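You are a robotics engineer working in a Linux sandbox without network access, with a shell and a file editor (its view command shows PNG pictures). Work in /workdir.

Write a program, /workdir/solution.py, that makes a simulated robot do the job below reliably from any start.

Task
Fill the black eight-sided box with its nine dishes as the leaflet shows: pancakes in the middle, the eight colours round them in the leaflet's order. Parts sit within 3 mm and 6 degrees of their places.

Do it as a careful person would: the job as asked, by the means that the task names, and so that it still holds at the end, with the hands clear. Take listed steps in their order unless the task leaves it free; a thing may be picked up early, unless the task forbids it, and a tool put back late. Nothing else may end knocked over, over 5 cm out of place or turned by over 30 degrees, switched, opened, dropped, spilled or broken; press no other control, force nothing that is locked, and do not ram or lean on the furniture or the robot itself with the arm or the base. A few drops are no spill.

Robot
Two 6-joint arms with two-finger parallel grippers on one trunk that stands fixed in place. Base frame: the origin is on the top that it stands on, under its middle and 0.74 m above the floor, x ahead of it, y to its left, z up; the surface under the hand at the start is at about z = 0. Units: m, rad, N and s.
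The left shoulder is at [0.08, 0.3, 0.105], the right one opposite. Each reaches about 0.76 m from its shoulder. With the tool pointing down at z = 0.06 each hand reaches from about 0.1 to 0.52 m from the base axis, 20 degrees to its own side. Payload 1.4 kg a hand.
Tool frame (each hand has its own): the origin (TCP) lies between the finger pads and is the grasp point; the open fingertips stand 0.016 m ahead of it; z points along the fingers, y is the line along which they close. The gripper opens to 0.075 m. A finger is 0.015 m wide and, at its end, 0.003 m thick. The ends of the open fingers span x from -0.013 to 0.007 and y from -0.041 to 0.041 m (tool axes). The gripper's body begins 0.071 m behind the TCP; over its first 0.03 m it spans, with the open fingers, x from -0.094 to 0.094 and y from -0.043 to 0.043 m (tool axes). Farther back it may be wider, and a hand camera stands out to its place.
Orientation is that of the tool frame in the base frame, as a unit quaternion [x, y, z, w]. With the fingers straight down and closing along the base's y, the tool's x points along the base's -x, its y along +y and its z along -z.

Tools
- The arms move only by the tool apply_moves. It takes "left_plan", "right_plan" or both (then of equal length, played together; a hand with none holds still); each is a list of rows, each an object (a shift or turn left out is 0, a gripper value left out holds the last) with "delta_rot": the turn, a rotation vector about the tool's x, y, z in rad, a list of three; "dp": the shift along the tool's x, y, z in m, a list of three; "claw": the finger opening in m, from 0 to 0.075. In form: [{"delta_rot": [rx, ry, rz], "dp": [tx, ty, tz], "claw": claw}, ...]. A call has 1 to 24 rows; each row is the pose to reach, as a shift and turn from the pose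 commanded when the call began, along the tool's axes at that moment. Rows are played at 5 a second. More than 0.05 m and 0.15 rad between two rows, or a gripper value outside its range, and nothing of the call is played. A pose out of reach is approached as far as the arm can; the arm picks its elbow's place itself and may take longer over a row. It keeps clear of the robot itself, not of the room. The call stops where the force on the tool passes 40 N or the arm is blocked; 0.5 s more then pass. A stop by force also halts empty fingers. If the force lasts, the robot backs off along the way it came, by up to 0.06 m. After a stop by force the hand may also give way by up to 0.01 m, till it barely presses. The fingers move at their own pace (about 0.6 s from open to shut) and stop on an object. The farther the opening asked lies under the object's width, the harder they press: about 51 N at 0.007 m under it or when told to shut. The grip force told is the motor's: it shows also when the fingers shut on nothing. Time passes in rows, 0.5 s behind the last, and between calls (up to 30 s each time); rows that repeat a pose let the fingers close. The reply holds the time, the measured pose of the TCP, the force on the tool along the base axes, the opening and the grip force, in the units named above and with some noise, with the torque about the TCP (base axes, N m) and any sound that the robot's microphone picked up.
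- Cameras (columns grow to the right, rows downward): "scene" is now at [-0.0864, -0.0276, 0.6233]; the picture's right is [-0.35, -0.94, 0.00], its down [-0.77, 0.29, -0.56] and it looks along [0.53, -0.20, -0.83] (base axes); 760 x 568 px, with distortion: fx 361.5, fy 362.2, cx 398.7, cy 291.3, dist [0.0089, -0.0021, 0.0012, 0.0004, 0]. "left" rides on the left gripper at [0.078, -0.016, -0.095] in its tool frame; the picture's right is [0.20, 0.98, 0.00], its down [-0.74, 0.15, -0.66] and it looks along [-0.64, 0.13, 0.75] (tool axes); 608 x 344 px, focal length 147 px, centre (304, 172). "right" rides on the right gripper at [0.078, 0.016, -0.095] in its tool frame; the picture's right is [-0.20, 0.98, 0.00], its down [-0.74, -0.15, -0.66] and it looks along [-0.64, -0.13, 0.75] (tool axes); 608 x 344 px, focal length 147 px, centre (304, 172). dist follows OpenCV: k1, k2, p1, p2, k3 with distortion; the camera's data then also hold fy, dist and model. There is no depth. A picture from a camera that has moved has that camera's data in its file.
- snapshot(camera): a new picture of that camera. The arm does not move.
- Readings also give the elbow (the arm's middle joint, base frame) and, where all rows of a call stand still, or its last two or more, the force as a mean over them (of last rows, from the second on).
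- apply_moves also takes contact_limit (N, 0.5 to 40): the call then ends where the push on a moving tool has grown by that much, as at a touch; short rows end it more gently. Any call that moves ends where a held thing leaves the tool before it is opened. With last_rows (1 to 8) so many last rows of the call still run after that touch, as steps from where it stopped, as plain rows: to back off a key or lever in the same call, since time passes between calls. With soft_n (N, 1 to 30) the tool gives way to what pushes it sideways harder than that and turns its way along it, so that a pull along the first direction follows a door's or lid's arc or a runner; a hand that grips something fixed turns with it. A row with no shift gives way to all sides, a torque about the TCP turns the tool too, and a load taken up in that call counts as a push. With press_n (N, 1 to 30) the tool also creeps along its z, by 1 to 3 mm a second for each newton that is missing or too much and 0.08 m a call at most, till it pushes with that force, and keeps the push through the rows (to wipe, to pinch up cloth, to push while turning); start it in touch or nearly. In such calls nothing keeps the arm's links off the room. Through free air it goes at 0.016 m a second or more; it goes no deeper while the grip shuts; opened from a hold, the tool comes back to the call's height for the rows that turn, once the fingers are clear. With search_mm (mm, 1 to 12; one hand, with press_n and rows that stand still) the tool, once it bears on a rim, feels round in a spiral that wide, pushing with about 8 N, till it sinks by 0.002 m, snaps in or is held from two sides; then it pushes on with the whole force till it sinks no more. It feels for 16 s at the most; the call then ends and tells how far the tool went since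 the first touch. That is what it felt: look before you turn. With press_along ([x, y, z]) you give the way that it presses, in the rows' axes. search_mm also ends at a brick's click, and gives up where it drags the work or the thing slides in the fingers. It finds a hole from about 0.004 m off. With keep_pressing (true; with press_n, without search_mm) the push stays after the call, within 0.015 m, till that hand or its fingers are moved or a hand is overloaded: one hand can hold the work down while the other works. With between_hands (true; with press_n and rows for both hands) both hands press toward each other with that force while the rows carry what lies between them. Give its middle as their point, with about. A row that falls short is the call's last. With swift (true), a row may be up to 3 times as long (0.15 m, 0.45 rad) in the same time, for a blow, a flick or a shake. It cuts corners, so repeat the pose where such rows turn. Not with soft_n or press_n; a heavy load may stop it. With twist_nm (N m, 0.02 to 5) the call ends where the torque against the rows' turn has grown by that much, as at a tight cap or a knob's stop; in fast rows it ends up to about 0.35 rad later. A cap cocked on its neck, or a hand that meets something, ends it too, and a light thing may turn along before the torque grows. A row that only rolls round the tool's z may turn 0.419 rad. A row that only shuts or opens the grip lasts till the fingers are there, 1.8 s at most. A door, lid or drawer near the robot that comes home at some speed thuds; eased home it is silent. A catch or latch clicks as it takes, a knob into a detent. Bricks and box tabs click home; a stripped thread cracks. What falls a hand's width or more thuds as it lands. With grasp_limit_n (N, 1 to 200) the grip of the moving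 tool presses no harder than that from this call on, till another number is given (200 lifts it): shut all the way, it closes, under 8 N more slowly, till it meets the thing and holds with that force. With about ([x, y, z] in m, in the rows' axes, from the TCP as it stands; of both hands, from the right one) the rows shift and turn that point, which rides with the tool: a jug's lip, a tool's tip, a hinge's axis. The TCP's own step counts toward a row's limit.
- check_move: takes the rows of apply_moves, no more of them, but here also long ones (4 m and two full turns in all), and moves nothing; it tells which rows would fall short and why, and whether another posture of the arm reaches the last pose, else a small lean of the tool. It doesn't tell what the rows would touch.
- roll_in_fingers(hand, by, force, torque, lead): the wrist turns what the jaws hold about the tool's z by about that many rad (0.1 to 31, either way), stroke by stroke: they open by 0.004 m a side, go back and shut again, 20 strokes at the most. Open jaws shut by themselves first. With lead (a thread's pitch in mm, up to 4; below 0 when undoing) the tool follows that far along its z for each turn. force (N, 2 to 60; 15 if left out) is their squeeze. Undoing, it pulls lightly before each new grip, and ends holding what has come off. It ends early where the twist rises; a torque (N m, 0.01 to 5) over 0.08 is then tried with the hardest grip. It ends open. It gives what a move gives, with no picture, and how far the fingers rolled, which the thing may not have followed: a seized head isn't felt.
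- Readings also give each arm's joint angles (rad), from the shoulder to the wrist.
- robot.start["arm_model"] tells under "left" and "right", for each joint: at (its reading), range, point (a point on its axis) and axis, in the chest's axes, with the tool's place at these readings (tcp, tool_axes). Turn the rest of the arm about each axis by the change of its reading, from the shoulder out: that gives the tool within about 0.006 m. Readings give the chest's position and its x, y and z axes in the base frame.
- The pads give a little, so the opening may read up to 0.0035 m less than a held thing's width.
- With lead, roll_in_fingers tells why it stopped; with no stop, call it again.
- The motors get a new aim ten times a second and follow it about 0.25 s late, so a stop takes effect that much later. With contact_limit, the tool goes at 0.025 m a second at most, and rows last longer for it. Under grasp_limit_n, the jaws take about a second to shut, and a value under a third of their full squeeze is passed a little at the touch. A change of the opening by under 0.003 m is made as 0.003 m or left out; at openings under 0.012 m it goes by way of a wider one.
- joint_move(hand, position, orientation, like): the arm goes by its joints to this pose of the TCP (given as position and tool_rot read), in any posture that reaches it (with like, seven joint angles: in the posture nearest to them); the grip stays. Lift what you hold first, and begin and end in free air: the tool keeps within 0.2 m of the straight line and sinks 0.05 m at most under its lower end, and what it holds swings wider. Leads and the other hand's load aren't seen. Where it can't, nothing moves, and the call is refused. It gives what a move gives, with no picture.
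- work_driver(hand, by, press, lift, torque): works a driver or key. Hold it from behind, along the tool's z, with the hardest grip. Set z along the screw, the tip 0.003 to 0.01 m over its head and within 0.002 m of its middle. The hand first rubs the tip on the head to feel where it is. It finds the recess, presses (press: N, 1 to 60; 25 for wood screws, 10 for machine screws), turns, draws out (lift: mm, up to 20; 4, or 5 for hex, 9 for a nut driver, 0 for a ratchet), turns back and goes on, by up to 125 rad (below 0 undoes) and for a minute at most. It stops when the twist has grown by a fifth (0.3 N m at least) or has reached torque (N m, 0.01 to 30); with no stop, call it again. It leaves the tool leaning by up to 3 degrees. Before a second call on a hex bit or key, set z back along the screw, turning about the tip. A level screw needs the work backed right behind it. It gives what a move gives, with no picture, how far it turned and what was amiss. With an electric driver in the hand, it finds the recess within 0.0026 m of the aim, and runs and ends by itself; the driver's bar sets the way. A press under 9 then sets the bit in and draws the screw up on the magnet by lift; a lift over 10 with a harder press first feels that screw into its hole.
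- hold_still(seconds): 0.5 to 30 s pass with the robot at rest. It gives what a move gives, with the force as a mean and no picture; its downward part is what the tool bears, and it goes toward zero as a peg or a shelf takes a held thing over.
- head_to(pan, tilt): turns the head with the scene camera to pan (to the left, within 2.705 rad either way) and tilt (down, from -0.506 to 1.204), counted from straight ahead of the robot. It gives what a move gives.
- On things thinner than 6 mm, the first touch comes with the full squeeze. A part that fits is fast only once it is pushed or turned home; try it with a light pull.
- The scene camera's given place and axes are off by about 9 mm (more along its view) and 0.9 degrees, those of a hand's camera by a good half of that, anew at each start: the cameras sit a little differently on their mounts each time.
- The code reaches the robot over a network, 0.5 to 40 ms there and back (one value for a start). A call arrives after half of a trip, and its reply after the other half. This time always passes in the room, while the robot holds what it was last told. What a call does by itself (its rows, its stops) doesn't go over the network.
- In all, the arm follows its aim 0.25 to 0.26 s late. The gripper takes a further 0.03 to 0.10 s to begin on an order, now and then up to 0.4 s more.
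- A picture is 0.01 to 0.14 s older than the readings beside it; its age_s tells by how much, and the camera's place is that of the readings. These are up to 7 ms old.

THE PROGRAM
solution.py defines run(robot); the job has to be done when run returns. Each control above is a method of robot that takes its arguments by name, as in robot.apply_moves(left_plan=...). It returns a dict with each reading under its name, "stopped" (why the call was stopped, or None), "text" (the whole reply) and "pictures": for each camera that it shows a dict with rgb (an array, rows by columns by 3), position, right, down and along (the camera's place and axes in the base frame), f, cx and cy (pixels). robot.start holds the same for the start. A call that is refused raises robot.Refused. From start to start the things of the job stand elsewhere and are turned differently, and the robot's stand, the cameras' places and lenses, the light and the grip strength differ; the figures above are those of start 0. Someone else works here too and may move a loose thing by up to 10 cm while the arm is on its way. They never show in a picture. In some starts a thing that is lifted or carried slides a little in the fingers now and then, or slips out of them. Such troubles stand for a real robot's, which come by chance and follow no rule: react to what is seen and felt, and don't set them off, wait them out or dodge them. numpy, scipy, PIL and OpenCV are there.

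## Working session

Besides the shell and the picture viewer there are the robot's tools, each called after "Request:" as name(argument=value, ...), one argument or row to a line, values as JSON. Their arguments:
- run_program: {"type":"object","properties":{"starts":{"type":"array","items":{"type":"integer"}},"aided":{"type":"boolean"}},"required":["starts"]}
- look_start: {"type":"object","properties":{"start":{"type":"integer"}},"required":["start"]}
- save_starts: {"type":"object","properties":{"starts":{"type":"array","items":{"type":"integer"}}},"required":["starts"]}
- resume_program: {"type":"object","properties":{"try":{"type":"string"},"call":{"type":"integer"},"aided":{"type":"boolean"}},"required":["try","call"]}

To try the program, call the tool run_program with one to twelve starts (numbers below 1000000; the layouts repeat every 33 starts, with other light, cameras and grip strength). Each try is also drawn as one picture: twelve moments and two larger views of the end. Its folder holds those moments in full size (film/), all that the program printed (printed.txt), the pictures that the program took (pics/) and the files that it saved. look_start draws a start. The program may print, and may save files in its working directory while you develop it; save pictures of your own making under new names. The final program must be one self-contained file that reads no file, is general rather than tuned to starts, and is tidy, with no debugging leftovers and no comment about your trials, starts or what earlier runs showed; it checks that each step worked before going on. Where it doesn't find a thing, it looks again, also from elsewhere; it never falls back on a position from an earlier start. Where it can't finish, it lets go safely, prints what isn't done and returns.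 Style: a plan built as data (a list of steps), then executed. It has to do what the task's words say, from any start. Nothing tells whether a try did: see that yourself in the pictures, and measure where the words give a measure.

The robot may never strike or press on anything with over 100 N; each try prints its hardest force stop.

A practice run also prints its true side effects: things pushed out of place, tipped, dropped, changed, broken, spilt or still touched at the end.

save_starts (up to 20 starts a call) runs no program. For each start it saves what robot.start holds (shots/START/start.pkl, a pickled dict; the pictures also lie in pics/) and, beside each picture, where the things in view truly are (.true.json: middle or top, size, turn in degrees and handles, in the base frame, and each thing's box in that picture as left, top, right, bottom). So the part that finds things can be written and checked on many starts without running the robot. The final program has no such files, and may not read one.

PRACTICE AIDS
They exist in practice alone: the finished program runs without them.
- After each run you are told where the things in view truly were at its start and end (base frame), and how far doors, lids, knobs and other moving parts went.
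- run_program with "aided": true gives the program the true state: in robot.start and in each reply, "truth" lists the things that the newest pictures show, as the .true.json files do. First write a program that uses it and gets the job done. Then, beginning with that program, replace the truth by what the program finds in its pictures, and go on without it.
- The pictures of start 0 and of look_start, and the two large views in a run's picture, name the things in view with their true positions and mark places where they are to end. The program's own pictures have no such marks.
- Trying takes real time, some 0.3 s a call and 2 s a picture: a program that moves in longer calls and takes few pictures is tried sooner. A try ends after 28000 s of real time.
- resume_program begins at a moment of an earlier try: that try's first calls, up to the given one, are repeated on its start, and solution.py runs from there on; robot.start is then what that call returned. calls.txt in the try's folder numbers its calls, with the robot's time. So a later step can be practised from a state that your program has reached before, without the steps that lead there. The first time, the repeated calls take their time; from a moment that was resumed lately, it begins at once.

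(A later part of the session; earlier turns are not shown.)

```bash
cd /workdir; cat src/d_arm.py src/e_job.py
```

```text
# ---------------------------------------------------------------- arms

DOWN = np.diag([-1.0, 1.0, -1.0, 1.0])


class Arm:
    """Brings a tool to true poses.

    The joints stick and trail their aims. So each aim leads by the lag that the joint has shown,
    and last errors are trimmed with as few joints as will do.
    """
    LAG = np.array([3.5, 9, 8, 4, 6, 5]) / 1000
    SCATTER = np.array([2, 3, 3, 2, 2.5, 2.5]) / 1000
    SUBSETS = [list(s) for n in range(1, 7) for s in itertools.combinations(range(6), n)]

    def __init__(self, robot, world, hand):
        self.robot, self.world, self.hand, self.chain = robot, world, hand, world.chain[hand]
        self.lag = {1: self.LAG.copy(), -1: -self.LAG}
        self.aim, self.claw = None, OPEN

    @property
    def joints(self):
        return self.world.joints[self.hand]

    def tool(self):
        return self.world.where(self.hand)

    def read(self, reply):
        q = np.array(reply[self.hand + '_joint angles'])[Chain.JOINTS]
        T, J = self.chain.forward(q)
        miss = at(inv(T), reply[self.hand + '_position'])
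        self.world.moved(self.hand, q + J[:3].T @ np.linalg.solve(J[:3] @ J[:3].T + 0.003 * np.eye(3), miss))
        self.world.width[self.hand] = reply[self.hand + '_width']

    def solve(self, T, margin=0.08):
        """The joint readings at which the tool truly has this pose, or None."""
        base, offsets, wrist, play = (self.world.value[self.hand, part] for part in ('base', 'offsets', 'wrist', 'play'))
        T = inv(base) @ T @ inv(wrist @ play)
        bearing, distance = self.chain.polar(T)
        roll, sign = wrap(bearing - yaw_of(T @ DOWN)), self.chain.axes[0, 2]
        if not 0.1 < distance < 0.53 or abs(roll) > 2.3:
            return None
        q = self.chain.inverse(T, np.array([sign * bearing, 0.5, 1.4, 1.2, np.pi / 2, sign * roll]))
        if q is None:
            return None
        q = q - offsets
        room = np.minimum(q - self.chain.limits[:, 0], self.chain.limits[:, 1] - q).min()
        return q if room > margin and q[2] + offsets[2] > 0.27 + margin else None

    def play(self, aims):
        """Send joint aims as rows. After a stop the commanded pose is unknown and is set afresh."""
        for first in range(0, len(aims), 24):
            part = np.clip(aims[first:first + 24], self.chain.limits[:, 0] + 0.005, self.chain.limits[:, 1] - 0.005)
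            back = inv(self.chain.forward(self.aim)[0])
            rows = [twist(back @ self.chain.forward(aim)[0]) for aim in part]
            rows = [{'dp': row[:3].tolist(), 'delta_rot': row[3:].tolist(), 'claw': self.claw} for row in rows]
            reply = self.robot.apply_moves(**{self.hand + '_plan': rows})
            self.read(reply)
            self.aim = part[-1]
            if reply['stopped'] or np.abs(self.aim - self.joints).max() > 0.08:
                self.aim = None
                raise Trouble(f"the {self.hand} arm stopped: {reply['stopped'] or 'it fell short'}")

    def ready(self):
        if self.aim is None:
            T = raised(self.chain.forward(self.joints)[0], 0.002)
            like = np.insert(self.joints, 2, 0.0).tolist()
            turned = Rotation.from_matrix(T[:3, :3]).as_quat().tolist()
            self.read(self.robot.joint_move(hand=self.hand, position=T[:3, 3].tolist(), orientation=turned, like=like))
            self.aim = self.chain.inverse(T, self.joints)

    def lead(self, q, way):
        return q + np.where(way > 0, self.lag[1], self.lag[-1])

    def move(self, aims, way):
        """Play aims, and learn the lag of the joints that went the given way."""
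        before = self.joints
        self.play(aims)
        for sign, lag in self.lag.items():
            went = (sign * way > 0) & (sign * (self.joints - before) > 0.003)
            lag[went] += 0.15 * np.clip(self.aim - self.joints - lag, -0.006, 0.006)[went]

    def go(self, T, pace=0.03):
        """Go to a pose in a straight line that bends round the arm's base, at so many m a row."""
        self.ready()
        start, end = self.joints, self.solve(T, 0.02)
        if end is None:
            raise Trouble(f'the {self.hand} arm does not reach')
        A, B = self.chain.forward(start)[0], self.chain.forward(end)[0]
        nearest = min(self.chain.polar(A)[1], self.chain.polar(B)[1], 0.22)
        size = np.linalg.norm(B[:3, 3] - A[:3, 3]) / pace, np.abs(end - start).sum() / (4.5 * pace)
        shares = np.linspace(0, 1, int(1.25 * max(size)) + 2)[1:]
        aims, aim, last, way = [], self.aim, start, np.zeros(6)
        for share in shares - 0.25 * np.sin(2 * np.pi * shares) / (2 * np.pi):
            q = start + share * (end - start)
            C = pose(self.chain.forward(q)[0][:3, :3], A[:3, 3] + share * (B[:3, 3] - A[:3, 3]))
            bearing, distance = self.chain.polar(C)
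            C[:2, 3] += max(0, nearest - distance) * np.array([np.cos(bearing), np.sin(bearing)])
            straight = self.chain.inverse(C, q)
            q = q if straight is None else straight
            way = np.where(np.abs(q - last) > 0.002, q - last, way)
            last = np.where(np.abs(q - last) > 0.002, q, last)
            aim = np.where(way != 0, self.lead(q, way), aim)
            aims.append(aim)
        self.move(aims, way)

    def miss(self, T, point):
        """The tool's error against a pose, and its rates, as shifts of a dish about this point."""
        tool = self.world.estimate(self.hand)
        weights = np.array([1, 1, 0.6, 0.025, 0.025, 0.04])
        rates = adjoint(inv(point)) @ tool.rates[:, self.world.rows[self.hand, 'offsets']]
        return weights * twist(inv(tool.pose @ point) @ T @ point), weights[:, None] * rates

    def trim(self, T, point, tolerance, tries=6):
        """Nudge joints till the readings put the tool at this pose. Tells if it had to move."""
        self.ready()
        for attempt in range(tries):
            error, J = self.miss(T, point)
            if np.linalg.norm(error) < tolerance:
                return attempt > 0
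            scatter = (J * J).sum(0) * self.SCATTER ** 2
            best, step = np.inf, None
            for subset in self.SUBSETS:
                change = np.linalg.lstsq(J[:, subset], error, rcond=None)[0]
                change = np.sign(change) * np.maximum(np.abs(change), 0.003)
                cost = np.sum((error - J[:, subset] @ change) ** 2) + scatter[subset].sum()
                if cost < best:
                    best, step = cost, np.zeros(6)
                    step[subset] = change
            step *= min(1, 0.04 / np.abs(step).max())
            aim = self.lead(self.joints + step, step)
            stuck = (np.sign(step) * (aim - self.aim) < 0.002) & (np.abs(self.aim - self.joints) < 0.025)
            aim = np.where(stuck, self.aim + 0.002 * np.sign(step), aim)
            self.move([np.where(step != 0, aim, self.aim)], step)
        return True

    def grip(self, claw, rows=4):
        """Set the fingers' opening, and tell what it has become."""
        self.ready()
        self.claw = claw
        self.play([self.aim] * rows)
        return self.world.width[self.hand]


# ---------------------------------------------------------------- the job

# The leaflet's steps. Those of one step may go in any order.
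PLAN = [
    ('survey', ()),
    ('fill', ('red pepper', 'red cabbage', 'beef', 'carrot')),
    ('fill', ('black mushroom', 'radish', 'egg yolk', 'cucumber')),
    ('inspect', RING),
    ('fill', ('pancake',)),
    ('inspect', DISHES),
]

# Places to look from, and to wait at: bearing and distance from the arm's base, and the hand's roll.
OUTLOOKS = [(-35, 0.27, 0), (-10, 0.3, 80), (20, 0.26, 0), (55, 0.28, 0), (35, 0.33, -80), (-50, 0.3, -60)]
REST = {'left': (10, 0.3, 0), 'right': (-25, 0.28, 0)}

# One move of a dish: by which hand, the tool's pose in the dish's frame, and to which spot (None: its cell).
Hop = namedtuple('Hop', 'hand grasp spot')


@lru_cache(maxsize=None)
def grasps(shape):
    """Tool poses in a dish's frame that close across two parallel walls, the upright ones first."""
    yaws = np.arange(0, 2 * np.pi, min(shape.period, np.pi)) + np.pi / 2
    return [flat(z=shape.top - GRIP_DEPTH, yaw=yaw) @ DOWN @ pose(turn([0, -tilt, 0])) @ flat(*-FINGERTIP)
            for tilt in np.radians([0, 8, 15]) for yaw in yaws]


def finger_prints(tool, claw, top):
    """The outlines of both fingers as far as they reach below this height."""
    rise = np.clip(top - at(tool, FINGERTIP)[2], 0, 0.03)
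    back, thick = -0.0035 - rise, 0.003 + 0.18 * rise
    corners = np.array([[0.0075, 0], [0.0075, thick], [back, thick], [back, 0]]) + [0, claw / 2]
    return [footprint(corners * [1, side], tool, FINGERTIP[2] - rise / 2) for side in (1, -1)]


def carried(T):
    return raised(T, CARRY_HEIGHT - min(T[2, 3], CARRY_HEIGHT - 0.02))


class Job:
    def __init__(self, robot):
        self.robot, self.world = robot, World(robot.start)
        self.arms = {hand: Arm(robot, self.world, hand) for hand in HANDS}
        self.calibrated, self.view = set(), None

    # ---- looking

    def look(self, camera, *wanted):
        self.view = View(self.robot.snapshot(camera=camera)['pictures'][camera])
        return self.world.observe(self.view, camera, wanted)

    def outlook(self, hand, bearing, distance, roll, height=0.125):
        """A pose high over the table, leaning as little as the arm allows."""
        arm = self.arms[hand]
        frame = flat(*arm.chain.points[0, :2], 0, np.radians(bearing)) @ flat(distance, 0, height)
        poses = (frame @ pose(turn([0, -lean, 0])) @ flat(yaw=np.radians(roll)) @ DOWN for lean in (0, 0.15, 0.3, 0.45))
        return next(T for T in poses if arm.solve(T) is not None)

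    def rise(self, hand):
        """Lift the fingers, and what they hold, straight up over the dishes."""
        arm = self.arms[hand]
        low = [self.world.where(name)[2, 3] for name in self.held(hand)] + [at(arm.tool(), FINGERTIP)[2] - 0.02]
        if min(low) < CARRY_HEIGHT - 0.008:
            poses = (raised(arm.tool(), share * (CARRY_HEIGHT - min(low))) for share in (1, 0.85, 0.7, 0.5))
            arm.go(next((T for T in poses if arm.solve(T, 0.02) is not None), arm.tool()), 0.012)

    def held(self, hand):
        return [name for name in self.world.known(DISHES) if self.world.carrier[name] == hand]

    def travel(self, hand, T):
        """Go over the dishes to a pose, with the other hand out of the way."""
        other = HANDS[hand == 'left']
        if np.linalg.norm(self.arms[other].tool()[:2, 3] - T[:2, 3]) < 0.3:
            self.rest(other)
        self.rise(hand)
        self.arms[hand].go(T)

    def rest(self, hand):
        self.rise(hand)
        self.arms[hand].go(self.outlook(hand, *REST[hand]))

    def calibrate(self, hand, over):
        """Learn the errors of an arm and its camera from views of the fingers and of known things."""
        arm = self.arms[hand]
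        bearing, distance = arm.chain.polar(self.world.where(over))
        for aside, out, roll, claw in ((0, 0.03, 0, OPEN), (10, -0.03, 70, 0.055), (-10, 0.03, -70, 0.03), (0, 0, 0, OPEN)):
            arm.claw = claw
            self.travel(hand, self.outlook(hand, np.degrees(bearing) + aside, np.clip(distance + out, 0.22, 0.36), roll))
            view = View(self.robot.snapshot(camera=hand)['pictures'][hand])
            fingers = self.world.track(view, hand, hand, tries=8)
            if self.world.observe(view, hand, ('box', over), most=6) and fingers:
                self.calibrated.add(hand)
        if hand not in self.calibrated:
            raise Trouble(f'the {hand} camera shows nothing known')

    def find(self, *names):
        """Search for lost things from where the hands are, from above, and then from place to place."""
        def missing_after(camera):
            if self.world.lost & set(names):
                self.look(camera)
                self.world.search(self.view, camera)
            return self.world.lost & set(names)

        if 'right' in self.calibrated and self.world.lost & set(names):
            self.rise('right')
            missing_after('right')
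        for place in OUTLOOKS:
            if missing_after('scene'):
                self.travel('right', self.outlook('right', *place))
                if 'right' in self.calibrated:
                    missing_after('right')
        return not self.world.lost & set(names)

    def require(self, *names):
        if not self.find(*names):
            raise Trouble('cannot find: ' + ', '.join(sorted(self.world.lost & set(names))))

    # ---- choosing moves

    def cell(self, name, radius=CELL_RADIUS):
        """A dish's place, in the table's frame."""
        floor = self.world.where('box') @ flat(z=BOX_FLOOR)
        return floor if name == 'pancake' else floor @ flat(yaw=-RING.index(name) * np.pi / 4) @ flat(radius)

    def error(self, name):
        """How far a dish is from its place: level shift, height, and turn."""
        off = inv(self.cell(name)) @ self.world.where(name)
        return np.hypot(*off[:2, 3]), abs(off[2, 3]), max(abs(wrap(yaw_of(off), SHAPES[name].period)), lean_of(off))

    def seated(self, name, slack=1.0):
        if name not in self.world.known() or self.world.carrier[name] != 'box':
            return False
        return np.all(self.error(name) < slack * np.array([0.0018, 0.002, np.radians(3.5)]))

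    def obstacles(self, name):
        """The outlines and heights of the standing things other than this dish."""
        names = [n for n in self.world.known(DISHES) if n != name and self.world.carrier[n] not in HANDS]
        return [(self.world.outline(n), self.world.where(n)[2, 3] + SHAPES[n].top) for n in names]

    def opening(self, name, tool, obstacles):
        """The widest opening at which the fingers stand clear of other dishes, or None."""
        near = [(o, top) for o, top in obstacles
                if top > at(tool, FINGERTIP)[2] - 0.002 and np.linalg.norm(o.mean(0) - tool[:2, 3]) < 0.11]
        for claw, room in ((OPEN, 0.004), (0.069, 0.003), (0.064, 0.001)):
            if all(gap(finger, o) > room for o, top in near for finger in finger_prints(tool, claw, top)):
                return claw
        return None

    def feasible(self, hand, name, T, grasp, obstacles):
        arm = self.arms[hand]
        return (arm.solve(carried(T) @ grasp) is not None and arm.solve(T @ grasp) is not None
                and self.opening(name, T @ grasp, obstacles) is not None)

    def cell_for(self, name, grasp, obstacles):
        """The turn about the upright with which the right hand can seat a dish held so, or None."""
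        turns = [flat(yaw=yaw) for yaw in np.arange(0, 2 * np.pi - 0.01, SHAPES[name].period)]
        turns = [T for T in turns if self.feasible('right', name, self.cell(name) @ T, grasp, obstacles)]
        return min(turns, key=lambda T: abs(self.arms['right'].solve(self.cell(name) @ T @ grasp)[5]), default=None)

    def spots(self, name, obstacles):
        """Free poses for a dish on the trays: roomy ones near it and well in reach come first."""
        shape, here, found = SHAPES[name], self.world.where(name), []
        for tray in self.world.known(['left tray', 'right tray']):
            grid = footprint(np.mgrid[-0.12:0.121:0.008, -0.08:0.081:0.008].reshape(2, -1).T, self.world.where(tray))
            stretch = np.linalg.norm(grid - self.arms['right'].chain.points[0, :2], axis=1)
            effort = np.linalg.norm(grid - here[:2, 3], axis=1) + 3 * np.maximum(np.abs(stretch - 0.27) - 0.1, 0)
            for yaw in np.arange(0, shape.period, np.pi / 12):
                own = footprint(shape.outline, flat(yaw=yaw))
                room = -outside(self.world.outline(tray), grid[:, None] + own).max(1) - 0.008
                for outline, _ in obstacles:
                    room = np.minimum(room, gap(own, outline, grid))
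                cost = effort - 20 * np.minimum(room, 0.014)
                found += [(cost[i], *grid[i], yaw) for i in np.nonzero((room > 0.005) & (stretch < 0.46))[0]]
        return (flat(x, y, TRAY_FLOOR, yaw) for _, x, y, yaw in sorted(found))

    def direct(self, name):
        """A hop that takes a dish straight to its cell, or None."""
        obstacles, here = self.obstacles(name), self.world.where(name)
        for grasp in sorted(grasps(SHAPES[name]), key=lambda g: self.strain('right', here @ g)):
            if self.feasible('right', name, here, grasp, obstacles) and self.cell_for(name, grasp, obstacles) is not None:
                return Hop('right', grasp, None)
        return None

    def strain(self, hand, tool):
        """Orders grasps by their lean, and then by the wrist's roll."""
        roll = wrap(self.arms[hand].chain.polar(tool)[0] - yaw_of(tool @ DOWN))
        return 30 * lean_of(tool @ DOWN) + abs(roll)

    def relay(self, name):
        """A hop to a spot from which the right hand can take a dish on to its cell, or None."""
        obstacles, here = self.obstacles(name), self.world.where(name)
        onward = [g for g in grasps(SHAPES[name]) if self.cell_for(name, g, obstacles) is not None]
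        for hand in reversed(HANDS):
            takes = [g for g in grasps(SHAPES[name]) if self.feasible(hand, name, here, g, obstacles)]
            takes.sort(key=lambda g: self.strain(hand, here @ g))
            for spot in self.spots(name, obstacles) if takes and onward else ():
                if any(self.feasible('right', name, spot, g, obstacles) and self.strain('right', spot @ g) < 1.8 for g in onward):
                    grasp = next((g for g in takes if self.feasible(hand, name, spot, g, obstacles)), None)
                    if grasp is not None:
                        return Hop(hand, grasp, spot)
        return None

    # ---- handling a dish

    def steer(self, hand, goal, point, tolerance, wanted, pace=0.006):
        """Bring the tool to a pose that is reckoned anew from each picture. Tells the last error."""
        arm = self.arms[hand]
        arm.go(goal(), pace)
        for attempt in range(5):
            if attempt and not arm.trim(goal(), point(), 0.8 * tolerance):
                break
            unseen = set(wanted) - self.look(hand, *wanted)
            if unseen:
                self.world.lost |= unseen
                raise Trouble('lost sight of: ' + ', '.join(sorted(unseen)))
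            error = arm.miss(goal(), point())[0]
            if np.linalg.norm(error) < tolerance or np.linalg.norm(error) > 0.005:
                break
        return np.linalg.norm(error)

    def pick(self, name, hop):
        hand, arm, world = hop.hand, self.arms[hop.hand], self.world
        arm.claw = self.opening(name, world.where(name) @ hop.grasp, self.obstacles(name))
        self.travel(hand, carried(world.where(name)) @ hop.grasp)
        if name not in self.look(hand, name) or not world.confirms(self.view, hand, name):
            world.lost.add(name)
            raise Trouble(f'the {name} is not where it was')
        claw = self.opening(name, world.where(name) @ hop.grasp, self.obstacles(name))
        if claw is None:
            raise Trouble(f'no room for the fingers at the {name}')
        arm.claw = claw
        room = (claw - WEDGE_LENGTH) / 2
        for height, tolerance in ((GRIP_DEPTH + 0.007, 0.35 * room), (0.0, 0.0012)):
            error = self.steer(hand, lambda: raised(world.where(name), height) @ hop.grasp, lambda: inv(hop.grasp),
                               tolerance, [name], 0.012)
            if error > max(0.7 * room, 0.003):
                raise Trouble(f'the fingers did not get round the {name}')
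        width = arm.grip(0.04, 5)
        if abs(width - 0.054) > 0.004:
            arm.grip(claw)
            raise Trouble(f'the grip on the {name} reads {width * 1000:.0f} mm')
        T = inv(arm.tool()) @ world.where(name)
        world.put(name, hand, pose(inv(hop.grasp)[:3, :3], [T[0, 3], 0, T[2, 3]]), spread(1.5, 2))
        self.rise(hand)

    def lower(self, name, hand, target, stages):
        """Carry the held dish over a pose and let it down there, by stages of height and tolerance."""
        world = self.world
        wanted = [name, 'box'] if world.ground(name, target())[0] == 'box' else [name]
        self.travel(hand, carried(target()) @ inv(world.value[name]))
        unseen = set(wanted) - self.look(hand, *wanted)
        if unseen:
            world.lost |= unseen
            raise Trouble('lost sight of: ' + ', '.join(sorted(unseen)))
        for height, tolerance in stages:
            world.loosen(name, spread(0.2, 0.4))
            error = self.steer(hand, lambda: raised(target(), height) @ inv(world.value[name]),
                               lambda: world.value[name], tolerance, wanted)
            if error > max(2 * tolerance, 0.0025):
                raise Trouble(f'the {name} does not go down')

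    def release(self, name, hand):
        arm, world = self.arms[hand], self.world
        T = world.where(name)
        arm.grip(0.065)
        world.stand(name, T, 1, 1.5)
        self.rise(hand)
        if world.carrier[name] == 'box':
            world.loosen('box', spread(0.5, 0, 0.4, 0))
        if name not in self.look(hand, name):
            world.lost.add(name)

    def seat(self, name, grasp):
        turned = self.cell_for(name, grasp, self.obstacles(name))
        if turned is None:
            raise Trouble(f'the cell of the {name} is out of reach')
        rim = BOX_TOP - BOX_FLOOR
        stages = [(WEDGE_TOP + 0.002, 0.001), (rim + 0.001, 0.001), (0.008, 0.0015), (0.0005, 0.001)]
        self.lower(name, 'right', lambda: self.cell(name, CELL_RADIUS - 0.0004) @ turned, stages)

    def advance(self, names):
        """Move one of these dishes to its cell, or else to where it can be taken there."""
        self.require('box', *names)
        hops = ((name, choose(name)) for choose in (self.direct, self.relay) for name in names)
        name, hop = next((pair for pair in hops if pair[1]), (None, None))
        if hop is None:
            raise Trouble('no way to the box for: ' + ', '.join(names))
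        if hop.hand not in self.calibrated:
            self.calibrate(hop.hand, name)
            return
        self.pick(name, hop)
        if hop.spot is None:
            self.seat(name, hop.grasp)
        else:
            self.lower(name, hop.hand, lambda: hop.spot, [(0.012, 0.002), (0.0003, 0.0015)])
        self.release(name, hop.hand)

    # ---- the plan's steps

    def survey(self, _):
        self.require('box')
        self.calibrate('right', 'box')
        self.find(*SHAPES)

    def fill(self, names):
        for _ in range(6 * len(names)):
            waiting = [name for name in names if not self.seated(name)]
            if not waiting:
                return
            self.advance(waiting)
        raise Trouble('too many tries')

    def inspect(self, names):
        self.travel('right', self.outlook('right', *np.multiply(self.arms['right'].chain.polar(self.world.where('box')), [57.3, 1]), 0))
        self.look('right', 'box', *names)


def run(robot):
    job = Job(robot)
    for step, names in PLAN:
        getattr(job, step)(names)
    job.rest('right')
```

```bash
cd /workdir; cat src/z_debug.py; cat tmp/new.py; cat tmp/show.py; ls runs; ls runs/006_start0
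```

```text
# ---------------------------------------------------------------- development only
import pickle, time, traceback
np.set_printoptions(precision=2, suppress=True, linewidth=200)
LOG, TRUTH, COUNT = [], {}, dict(calls=0, pics=0, t=0.0)
TRUE_NAMES = {'eight-sided lacquer box': 'box', 'tray of five dishes': 'left tray', 'tray of four dishes': 'right tray'}


def note(*words):
    LOG.append(('note', '[%d %.0fs] ' % (COUNT['calls'], COUNT['t']) + ' '.join(map(str, words))))


class Spy:
    def __init__(self, robot):
        self.robot, self.start, self.Refused = robot, robot.start, robot.Refused

    def __getattr__(self, name):
        def call(**kw):
            COUNT['calls'] += 1
            reply = getattr(self.robot, name)(**kw)
            COUNT['t'] = reply.get('t', COUNT['t'])
            COUNT['pics'] += name == 'snapshot'
            TRUTH.clear()
            for t in reply.get('truth') or []:
                TRUTH[TRUE_NAMES.get(t['name'], t['name'].replace(' dish', ''))] = t
            if reply.get('stopped'):
                note('STOPPED', reply['stopped'], '|', reply.get('text', '')[:300])
            LOG.append(('call', COUNT['calls'], name, kw, {k: v for k, v in reply.items() if k not in ('pictures', 'text')}))
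            return reply
        return call


def wrap_method(cls, name, after=None, before=None):
    inner = getattr(cls, name)
    def outer(self, *a, **kw):
        memo = before(self, *a, **kw) if before else None
        out = inner(self, *a, **kw)
        if after:
            after(self, memo, out, *a, **kw)
        return out
    setattr(cls, name, outer)


def state(w):
    return dict(value=dict(w.value), carrier=dict(w.carrier), lost=set(w.lost), joints=dict(w.joints), width=dict(w.width), cov=w.cov.astype(np.float32))


FITS = []
plain_fit = fit
def fit(*a, **kw):
    FITS[:] = [plain_fit(*a, **kw)]
    return FITS[0]


def before_measure(w, camera, name, found):
    noise = np.linalg.inv(found.information) + np.diag(w.floor(name) ** 2)
    guess, J = w.seen_from(camera, name)
    miss = twist(inv(guess) @ found.pose) + found.rest
    chi = miss @ np.linalg.solve(J @ w.cov @ J.T + noise, miss)
    LOG.append(('measure', COUNT['calls'], camera, name, found.quality, chi, miss, np.sqrt(np.diag(noise)), found.length))


def after_observe(w, memo, out, view, camera, wanted=(), most=4):
    LOG.append(('seen', COUNT['calls'], camera, {n: w.where(n) for n in w.known() + list(HANDS)}, dict(TRUTH), out, dict(w.carrier)))


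wrap_method(World, 'measure', before=before_measure)
wrap_method(World, 'track', after=lambda w, m, out, view, camera, name, *a, **kw: out or note('  no fit', camera, name, '%.2f' % FITS[0].quality, '%.0f' % FITS[0].length))
wrap_method(World, 'observe', after_observe, lambda w, view, camera, wanted=(), most=4: LOG.append(('state', COUNT['calls'], camera, wanted, state(w))))
wrap_method(World, 'search', after=lambda w, m, out, view, camera: note('search', camera, 'still lost', sorted(w.lost)))
wrap_method(Arm, 'move', before=lambda a, aims, way: (a.joints, a.aim), after=lambda a, m, out, aims, way: LOG.append(('move', COUNT['calls'], a.hand, m[0], m[1], np.array(aims), way, a.joints)))
wrap_method(Job, 'steer', before=lambda *a, **kw: COUNT['calls'], after=lambda j, m, out, hand, goal, point, tol, *a, **kw: note('  steer %.1f/%.1f' % (out * 1e3, tol * 1e3), j.arms[hand].miss(goal(), point())[0] * 1e3, 'calls', COUNT['calls'] - m))
wrap_method(Job, 'pick', before=lambda j, name, hop: note('PICK', name, hop.hand, 'lean %.0f' % np.degrees(lean_of(hop.grasp @ DOWN)), 'at', j.world.where(name)[:3, 3] * 1e3, 'to', 'cell' if hop.spot is None else hop.spot[:2, 3] * 1e3))
wrap_method(Arm, 'grip', after=lambda a, m, out, *x: note('  grip', a.claw, out))
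wrap_method(Job, 'release', after=lambda j, m, out, name, hand: note('RELEASED', name, j.world.carrier[name], np.array(j.error(name)) * [1e3, 1e3, 57.3], j.seated(name)))
wrap_method(Job, 'calibrate', after=lambda j, m, out, hand, over: note('CAL', hand, 'offsets', j.world.value[hand, 'offsets'] * 1e3, 'base', twist(j.world.value[hand, 'base']) * 1e3, 'mount', twist(inv(j.world.mount[hand]) @ j.world.value[hand, 'mount']) * 1e3))
plain_init = Trouble.__init__
def noisy_init(self, *a):
    note('TROUBLE', *a)
    plain_init(self, *a)
Trouble.__init__ = noisy_init
plain_run = run


def run(robot):
    t0, c0 = time.time(), time.process_time()
    LOG.append(('start', robot.start))
    try:
        plain_run(Spy(robot))
    except Exception:
        note(traceback.format_exc())
        print(traceback.format_exc()[-600:])
    print(COUNT, 'real %.0f cpu %.0f' % (time.time() - t0, time.process_time() - c0), 'troubles', sum('TROUBLE' in e[1] for e in LOG if e[0] == 'note'))
    open('notes.txt', 'w').write('\n'.join(e[1] for e in LOG if e[0] == 'note') + '\n')
    pickle.dump(LOG, open('log.pkl', 'wb'))
import sys,os,pickle,json,time,glob; os.chdir('/workdir')
for f in sorted(glob.glob('src/[a-y]_*.py')): exec(compile(open(f).read(),f,'exec'))
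np.set_printoptions(precision=2,suppress=True,linewidth=220)
def allthings(i):
    d={}
    for j in ([i,i+33] if i<3 else [i]):
        for c in ['scene','left','right']:
            for t in json.load(open(f'shots/{j}/pics/000_{c}.true.json'))['things']: d[t['name'].replace(' dish','') if t['name'].endswith(' dish') else t['name']]=t
    return d
def save(name,im): cv2.imwrite('tmp/'+name+'.png',im[...,::-1])
def draw(view,bodies,scale=3,crop=None,gain=1.2):
    im=cv2.resize(np.clip(view.rgb*gain,0,255).astype(np.uint8),None,fx=scale,fy=scale,interpolation=cv2.INTER_CUBIC)
    for i in range(len(bodies)):
        E=Edges(view,[bodies[i]]+bodies[:i]+bodies[i+1:])
        if E.length:
            for m in E.middle[E.gain>=.5]: cv2.circle(im,tuple(np.round(((m+.5)*scale-.5)*16).astype(int)),12,(255,0,255),-1,cv2.LINE_AA,4)
    if crop: im=im[crop[1]*scale:crop[3]*scale,crop[0]*scale:crop[2]*scale]
    return im
from PIL import Image
def loadlog(run): return pickle.load(open(run+'/log.pkl','rb'))
def picture(run,call,cam):
    p=json.load(open(f'{run}/pics/{call:03d}_{cam}.json'));p=dict(p.get('camera',p)) if isinstance(p.get('camera'),dict) else p
    p['rgb']=np.array(Image.open(f'{run}/pics/{call:03d}_{cam}.png').convert('RGB'));return p
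def restore(L,e):
    w=World(L[0][1]);s=e[4]
    w.value=dict(s['value']);w.carrier=dict(s['carrier']);w.lost=set(s['lost']);w.joints=dict(s['joints']);w.width=dict(s['width']);w.cov=s['cov'].astype(float)
    w.cov+=np.eye(len(w.cov))*1e-11
    return w
def picture(run,call,cam=None):
    calls=[int(l.split()[0]) for l in open(run+'/calls.txt') if 'snapshot' in l]
    files=sorted((f for f in glob.glob(run+'/pics/*.png') if not os.path.basename(f).startswith('000')),key=lambda f:int(os.path.basename(f).split('_')[0]))
    f=files[calls.index(call)]
    p=json.load(open(f[:-4]+'.json'));p['rgb']=np.array(Image.open(f).convert('RGB'));p['file']=f;return p
exec(open('/workdir/tmp/new.py').read())
run=sys.argv[1];L=loadlog(run);ims=[]
for c in map(int,sys.argv[2:]):
    e=next(e for e in L if e[0]=='state' and e[1]==c)
    w=restore(L,e);v=View(picture(run,c));seen=w.observe(v,e[2],e[3]);print(c,e[3],seen,'blur %.2f'%v.blur)
    sc=3 if len(sys.argv)<=4 else 2
    im=draw(v,list(w.bodies(e[2]).values()),sc,gain=1.1) if e[2]!='scene' else draw(v,list(w.bodies(e[2]).values()),2,gain=1.1)
    if e[2]!='scene': im=im[:sc*260,sc*90:sc*518]
    else: im=cv2.resize(im,(sc*428,sc*260))
    ims.append(im)
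if len(ims)<=2: save('a',np.vstack(ims))
else:
    if len(ims)%2: ims.append(ims[0]*0)
    save('a',np.vstack([np.hstack(ims[k:k+2]) for k in range(0,len(ims),2)]))
002_start1
004_start0
005_start2
005_start6
006_start0
calls.txt
film
film.png
log.pkl
notes.txt
pics
printed.txt
solution.py
```

```bash
cd /workdir; cat runs/006_start0/notes.txt | cut -c1-200; cat runs/006_start0/printed.txt | head -30
```

```text
[1 0s] search scene still lost ['beef', 'red cabbage', 'red pepper']
[9 31s]   no fit right carrot 0.00 0
[11 36s] CAL right offsets [ 1.18  3.4   3.81 10.49 -6.41  2.66] base [-3.33 -1.46 -1.12 -1.43 -9.46 -0.38] mount [-0.29 -1.83 -4.39 -0.72  5.91  3.44]
[12 36s] search right still lost ['beef', 'red cabbage']
[13 36s] search scene still lost ['beef', 'red cabbage']
[15 50s] search right still lost []
[15 50s] PICK red pepper right lean 0 at [ 322.38 -524.97    4.91] to cell
[19 63s]   steer 0.8/3.4 [ 0.32 -0.69  0.01 -0.1  -0.11  0.13] calls 2
[21 64s]   steer 0.9/1.2 [ 0.13 -0.79 -0.36 -0.1  -0.1   0.16] calls 2
[22 66s]   grip 0.04 0.054
[32 81s]   steer 0.7/1.0 [-0.52  0.06  0.33  0.23 -0.13 -0.23] calls 6
[39 86s]   steer 0.6/1.0 [ 0.37 -0.33  0.33 -0.    0.04  0.16] calls 7
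[41 88s]   steer 0.6/1.5 [ 0.48 -0.38 -0.   -0.09 -0.04  0.15] calls 2
[43 90s]   steer 0.4/1.0 [ 0.12  0.24  0.13 -0.01  0.07  0.17] calls 2
[44 92s]   grip 0.065 0.0652
[46 95s] RELEASED red pepper box [0.59 0.07 0.48] True
[46 95s] PICK red cabbage right lean 0 at [ 198.54 -430.19    4.72] to cell
[50 103s]   steer 1.4/3.4 [ 0.96  0.83 -0.51 -0.04 -0.03  0.23] calls 2
[55 106s]   steer 0.5/1.2 [-0.44 -0.24 -0.12  0.06 -0.04  0.14] calls 5
[56 108s]   grip 0.04 0.054
[62 120s]   no fit right cucumber 0.00 0
[62 120s]   steer 0.7/1.0 [-0.46  0.17 -0.24 -0.02  0.13 -0.37] calls 2
[64 123s]   no fit right cucumber 0.00 0
[64 123s]   steer 0.9/1.0 [-0.49 -0.38  0.55 -0.03  0.13 -0.19] calls 2
[66 125s]   no fit right cucumber 0.00 0
[66 125s]   steer 0.3/1.5 [-0.17  0.09  0.06  0.1   0.04 -0.14] calls 2
[68 126s]   no fit right cucumber 0.00 0
[75 131s]   no fit right cucumber 0.00 0
[82 136s]   no fit right cucumber 0.00 0
[89 141s]   no fit right cucumber 0.00 0
[96 146s]   no fit right cucumber 0.00 0
[96 146s]   steer 1.5/1.0 [-1.2  -0.35 -0.13  0.83  0.01 -0.02] calls 30
[97 148s]   grip 0.065 0.0652
[99 150s]   no fit right cucumber 0.00 0
[99 150s] RELEASED red cabbage box [1.22 0.01 0.1 ] True
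[99 150s] PICK beef right lean 0 at [ 185.03 -533.29    4.8 ] to cell
[104 161s]   steer 0.9/3.4 [-0.48 -0.69 -0.08 -0.04 -0.    0.35] calls 2
[106 163s]   steer 0.7/1.2 [-0.44  0.5   0.21 -0.1   0.01  0.25] calls 2
[107 165s]   grip 0.04 0.0544
[117 177s]   steer 0.9/1.0 [ 0.05 -0.85 -0.16 -0.28 -0.23  0.  ] calls 7
[119 179s]   steer 0.2/1.0 [-0.11 -0.14 -0.04 -0.02 -0.07  0.03] calls 2
[121 181s]   steer 1.2/1.5 [ 0.16 -0.95  0.78 -0.11 -0.12  0.01] calls 2
[126 184s]   steer 0.8/1.0 [-0.51 -0.43  0.32 -0.16  0.26  0.07] calls 5
[127 186s]   grip 0.065 0.0652
[129 189s] RELEASED beef box [0.34 0.1  0.58] True
[129 189s] PICK carrot right lean 0 at [ 326.88 -416.73    4.71] to cell
[131 193s] TROUBLE the carrot is not where it was
[131 193s] Traceback (most recent call last):
  File "solution.py", line 1341, in run
    plain_run(Spy(robot))
    ~~~~~~~~~^^^^^^^^^^^^
  File "solution.py", line 1250, in run
    getattr(job, step)(names)
    ~~~~~~~~~~~~~~~~~~^^^^^^^
  File "solution.py", line 1239, in fill
    self.advance(waiting)
    ~~~~~~~~~~~~^^^^^^^^^
  File "solution.py", line 1220, in advance
    self.pick(name, hop)
    ~~~~~~~~~^^^^^^^^^^^
  File "solution.py", line 1289, in outer
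    out = inner(self, *a, **kw)
  File "solution.py", line 1156, in pick
    raise Trouble(f'the {name} is not where it was')
<run_path>.Trouble: the carrot is not where it was

:
  File "solution.py", line 1341, in run
    plain_run(Spy(robot))
    ~~~~~~~~~^^^^^^^^^^^^
  File "solution.py", line 1250, in run
    getattr(job, step)(names)
    ~~~~~~~~~~~~~~~~~~^^^^^^^
  File "solution.py", line 1239, in fill
    self.advance(waiting)
    ~~~~~~~~~~~~^^^^^^^^^
  File "solution.py", line 1220, in advance
    self.pick(name, hop)
    ~~~~~~~~~^^^^^^^^^^^
  File "solution.py", line 1289, in outer
    out = inner(self, *a, **kw)
  File "solution.py", line 1156, in pick
    raise Trouble(f'the {name} is not where it was')
<run_path>.Trouble: the carrot is not where it was

{'calls': 131, 'pics': 45, 't': 193.1} real 168 cpu 48 troubles 1
```

View /workdir/start0/pics/000_scene.png

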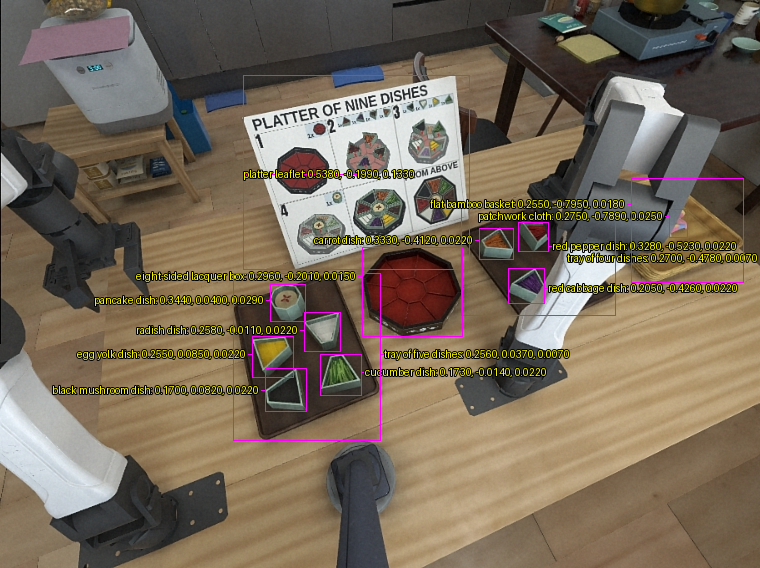

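```bash
cd /workdir; python3 - <<'E'
import json
for i in (0,5,9):
    for t in json.load(open(f'shots/{i}/pics/000_scene.true.json'))['things']:
        if 'leaflet' in t['name'] or 'box' in t['name'] or 'tray' in t['name']: print(i,t)
E
cat tmp/t20.py; cat tmp/t21.py; cat tmp/moves.py
```

```text
0 {'name': 'eight-sided lacquer box', 'centre': [0.296, -0.201, 0.015], 'size': [0.19, 0.19, 0.029], 'yaw': -9.0, 'tilt': 0, 'foot_top_z': [0.0, 0.029], 'box': [362, 247, 462, 336]}
0 {'name': 'tray of four dishes', 'centre': [0.27, -0.478, 0.007], 'size': [0.21, 0.28, 0.013], 'yaw': -86.0, 'tilt': 0, 'foot_top_z': [0.0, 0.013], 'box': [461, 207, 615, 315]}
0 {'name': 'tray of five dishes', 'centre': [0.256, 0.037, 0.007], 'size': [0.21, 0.28, 0.013], 'yaw': -88.0, 'tilt': 0, 'foot_top_z': [0.0, 0.013], 'box': [233, 273, 380, 440]}
0 {'name': 'platter leaflet', 'centre': [0.538, -0.199, 0.133], 'size': [0.42, 0.193, 0.265], 'yaw': -90.0, 'tilt': 0, 'foot_top_z': [0.0, 0.265], 'box': [243, 75, 469, 269]}
5 {'name': 'eight-sided lacquer box', 'centre': [0.246, -0.192, 0.015], 'size': [0.19, 0.19, 0.029], 'yaw': -98.0, 'tilt': 0, 'foot_top_z': [0.0, 0.029], 'box': [337, 197, 455, 304]}
5 {'name': 'platter leaflet', 'centre': [0.525, -0.218, 0.133], 'size': [0.42, 0.193, 0.265], 'yaw': -89.0, 'tilt': 0, 'foot_top_z': [0.0, 0.265], 'box': [180, -9, 461, 214]}
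5 {'name': 'tray of four dishes', 'centre': [0.27, -0.46, 0.007], 'size': [0.21, 0.28, 0.013], 'yaw': -90.0, 'tilt': 0, 'foot_top_z': [0.0, 0.013], 'box': [436, 139, 605, 253]}
5 {'name': 'tray of five dishes', 'centre': [0.261, 0.044, 0.007], 'size': [0.21, 0.28, 0.013], 'yaw': -90.0, 'tilt': 0, 'foot_top_z': [0.0, 0.013], 'box': [184, 213, 352, 397]}
9 {'name': 'eight-sided lacquer box', 'centre': [0.295, -0.17, 0.015], 'size': [0.19, 0.19, 0.029], 'yaw': -90.0, 'tilt': 0, 'foot_top_z': [0.0, 0.029], 'box': [373, 271, 486, 372]}
9 {'name': 'tray of four dishes', 'centre': [0.326, -0.402, 0.007], 'size': [0.21, 0.28, 0.013], 'yaw': -89.0, 'tilt': 0, 'foot_top_z': [0.0, 0.013], 'box': [463, 228, 621, 357]}
9 {'name': 'platter leaflet', 'centre': [0.592, -0.153, 0.133], 'size': [0.42, 0.193, 0.265], 'yaw': -91.0, 'tilt': 0, 'foot_top_z': [0.0, 0.265], 'box': [260, 81, 486, 262]}
9 {'name': 'tray of five dishes', 'centre': [0.31, 0.064, 0.007], 'size': [0.21, 0.28, 0.013], 'yaw': -94.0, 'tilt': 0, 'foot_top_z': [0.0, 0.013], 'box': [234, 271, 368, 426]}
exec(open('/workdir/tmp/new.py').read())
run=sys.argv[1];L=loadlog(run);cols={}
for e in L:
    if e[0]=='state':
        w=restore(L,e);v=View(picture(run,e[1],e[2]));seen=w.observe(v,e[2],e[3],most=11)
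        for n in seen&set(DISHES):
            o=w.bodies(e[2]);sh,T=o.pop(n);c=food_colour(v,sh,T,o.values())
            if c is not None: cols.setdefault(n,[]).append(np.r_[e[1],np.linalg.norm(T[:3,3]),c,np.linalg.norm(c-FOOD_COLOURS[n])])
for n,c in cols.items():
    c=np.array(c);print(n,FOOD_COLOURS[n],len(c),np.mean(c,0)[2:],np.std(c,0)[2:]);print(c[np.argsort(-c[:,5])[:3]])
# robustness of dish fits: start off by random errors, compare with the fit from the tracked pose
exec(open('/workdir/tmp/new.py').read())
run=sys.argv[1];L=loadlog(run);rng=np.random.default_rng(1);R=[];step=int(sys.argv[2])
for e in [e for e in L if e[0]=='state'][::step]:
    w=restore(L,e);v=View(picture(run,e[1]));seen=w.observe(v,e[2],e[3],most=6)
    for n in seen&set(DISHES):
        o=w.bodies(e[2]);sh,T=o.pop(n);o=list(o.values())
        f0=fit(v,sh,T,np.diag(spread(.5,.5)**2),o)
        if f0.length<150: continue
        p0=Edges(v,[(sh,f0.pose)]+o).patchiness(np.zeros((1,2)))[0]
        R.append((e[1],n,0,f0.quality,p0,0))
        for k in range(4):
            D=spread(3,1,3,1.5);f=fit(v,sh,T@nudge(D*rng.standard_normal(6)*.7),np.diag(D**2),o)
            if not f.length: continue
            d=np.linalg.norm(v.project(at(f.pose,sh.rim))-v.project(at(f0.pose,sh.rim)),axis=1).max()
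            R.append((e[1],n,1,f.quality,Edges(v,[(sh,f.pose)]+o).patchiness(np.zeros((1,2)))[0],d))
A=np.array([r[2:] for r in R]);t=A[A[:,0]==0];f=A[A[:,0]==1]
print('true q',np.percentile(t[:,1],[0,5,25,50]),'patch',np.percentile(t[:,2],[5,50,75,95,100]))
bad=f[f[:,3]>1.3];print(len(f),len(bad),'bad q',np.sort(bad[:,1])[::-1][:20],'patch',bad[np.argsort(-bad[:,1]),2][:20],'d',bad[np.argsort(-bad[:,1]),3][:20])
print([r for r in R if r[2]==0 and r[3]<0.75])
import sys,pickle,numpy as np
np.set_printoptions(precision=0,suppress=True,linewidth=200,formatter={'float':lambda x:'%4.0f'%x})
L=pickle.load(open(sys.argv[1]+'/log.pkl','rb'));a,b=int(sys.argv[2]),int(sys.argv[3])
for e in L:
    if e[0]=='move' and a<=e[1]<=b:
        _,c,h,q0,a0,aims,way,q1=e
        F=[x for x in L if x[0]=='call' and x[1]==c][0][4][h+'_force']
        print(c,len(aims),'way',way*1e3,'daim',(aims[-1]-a0)*1e3,'dq',(q1-q0)*1e3,'lag',(aims[-1]-q1)*1e3,np.array(F))
```

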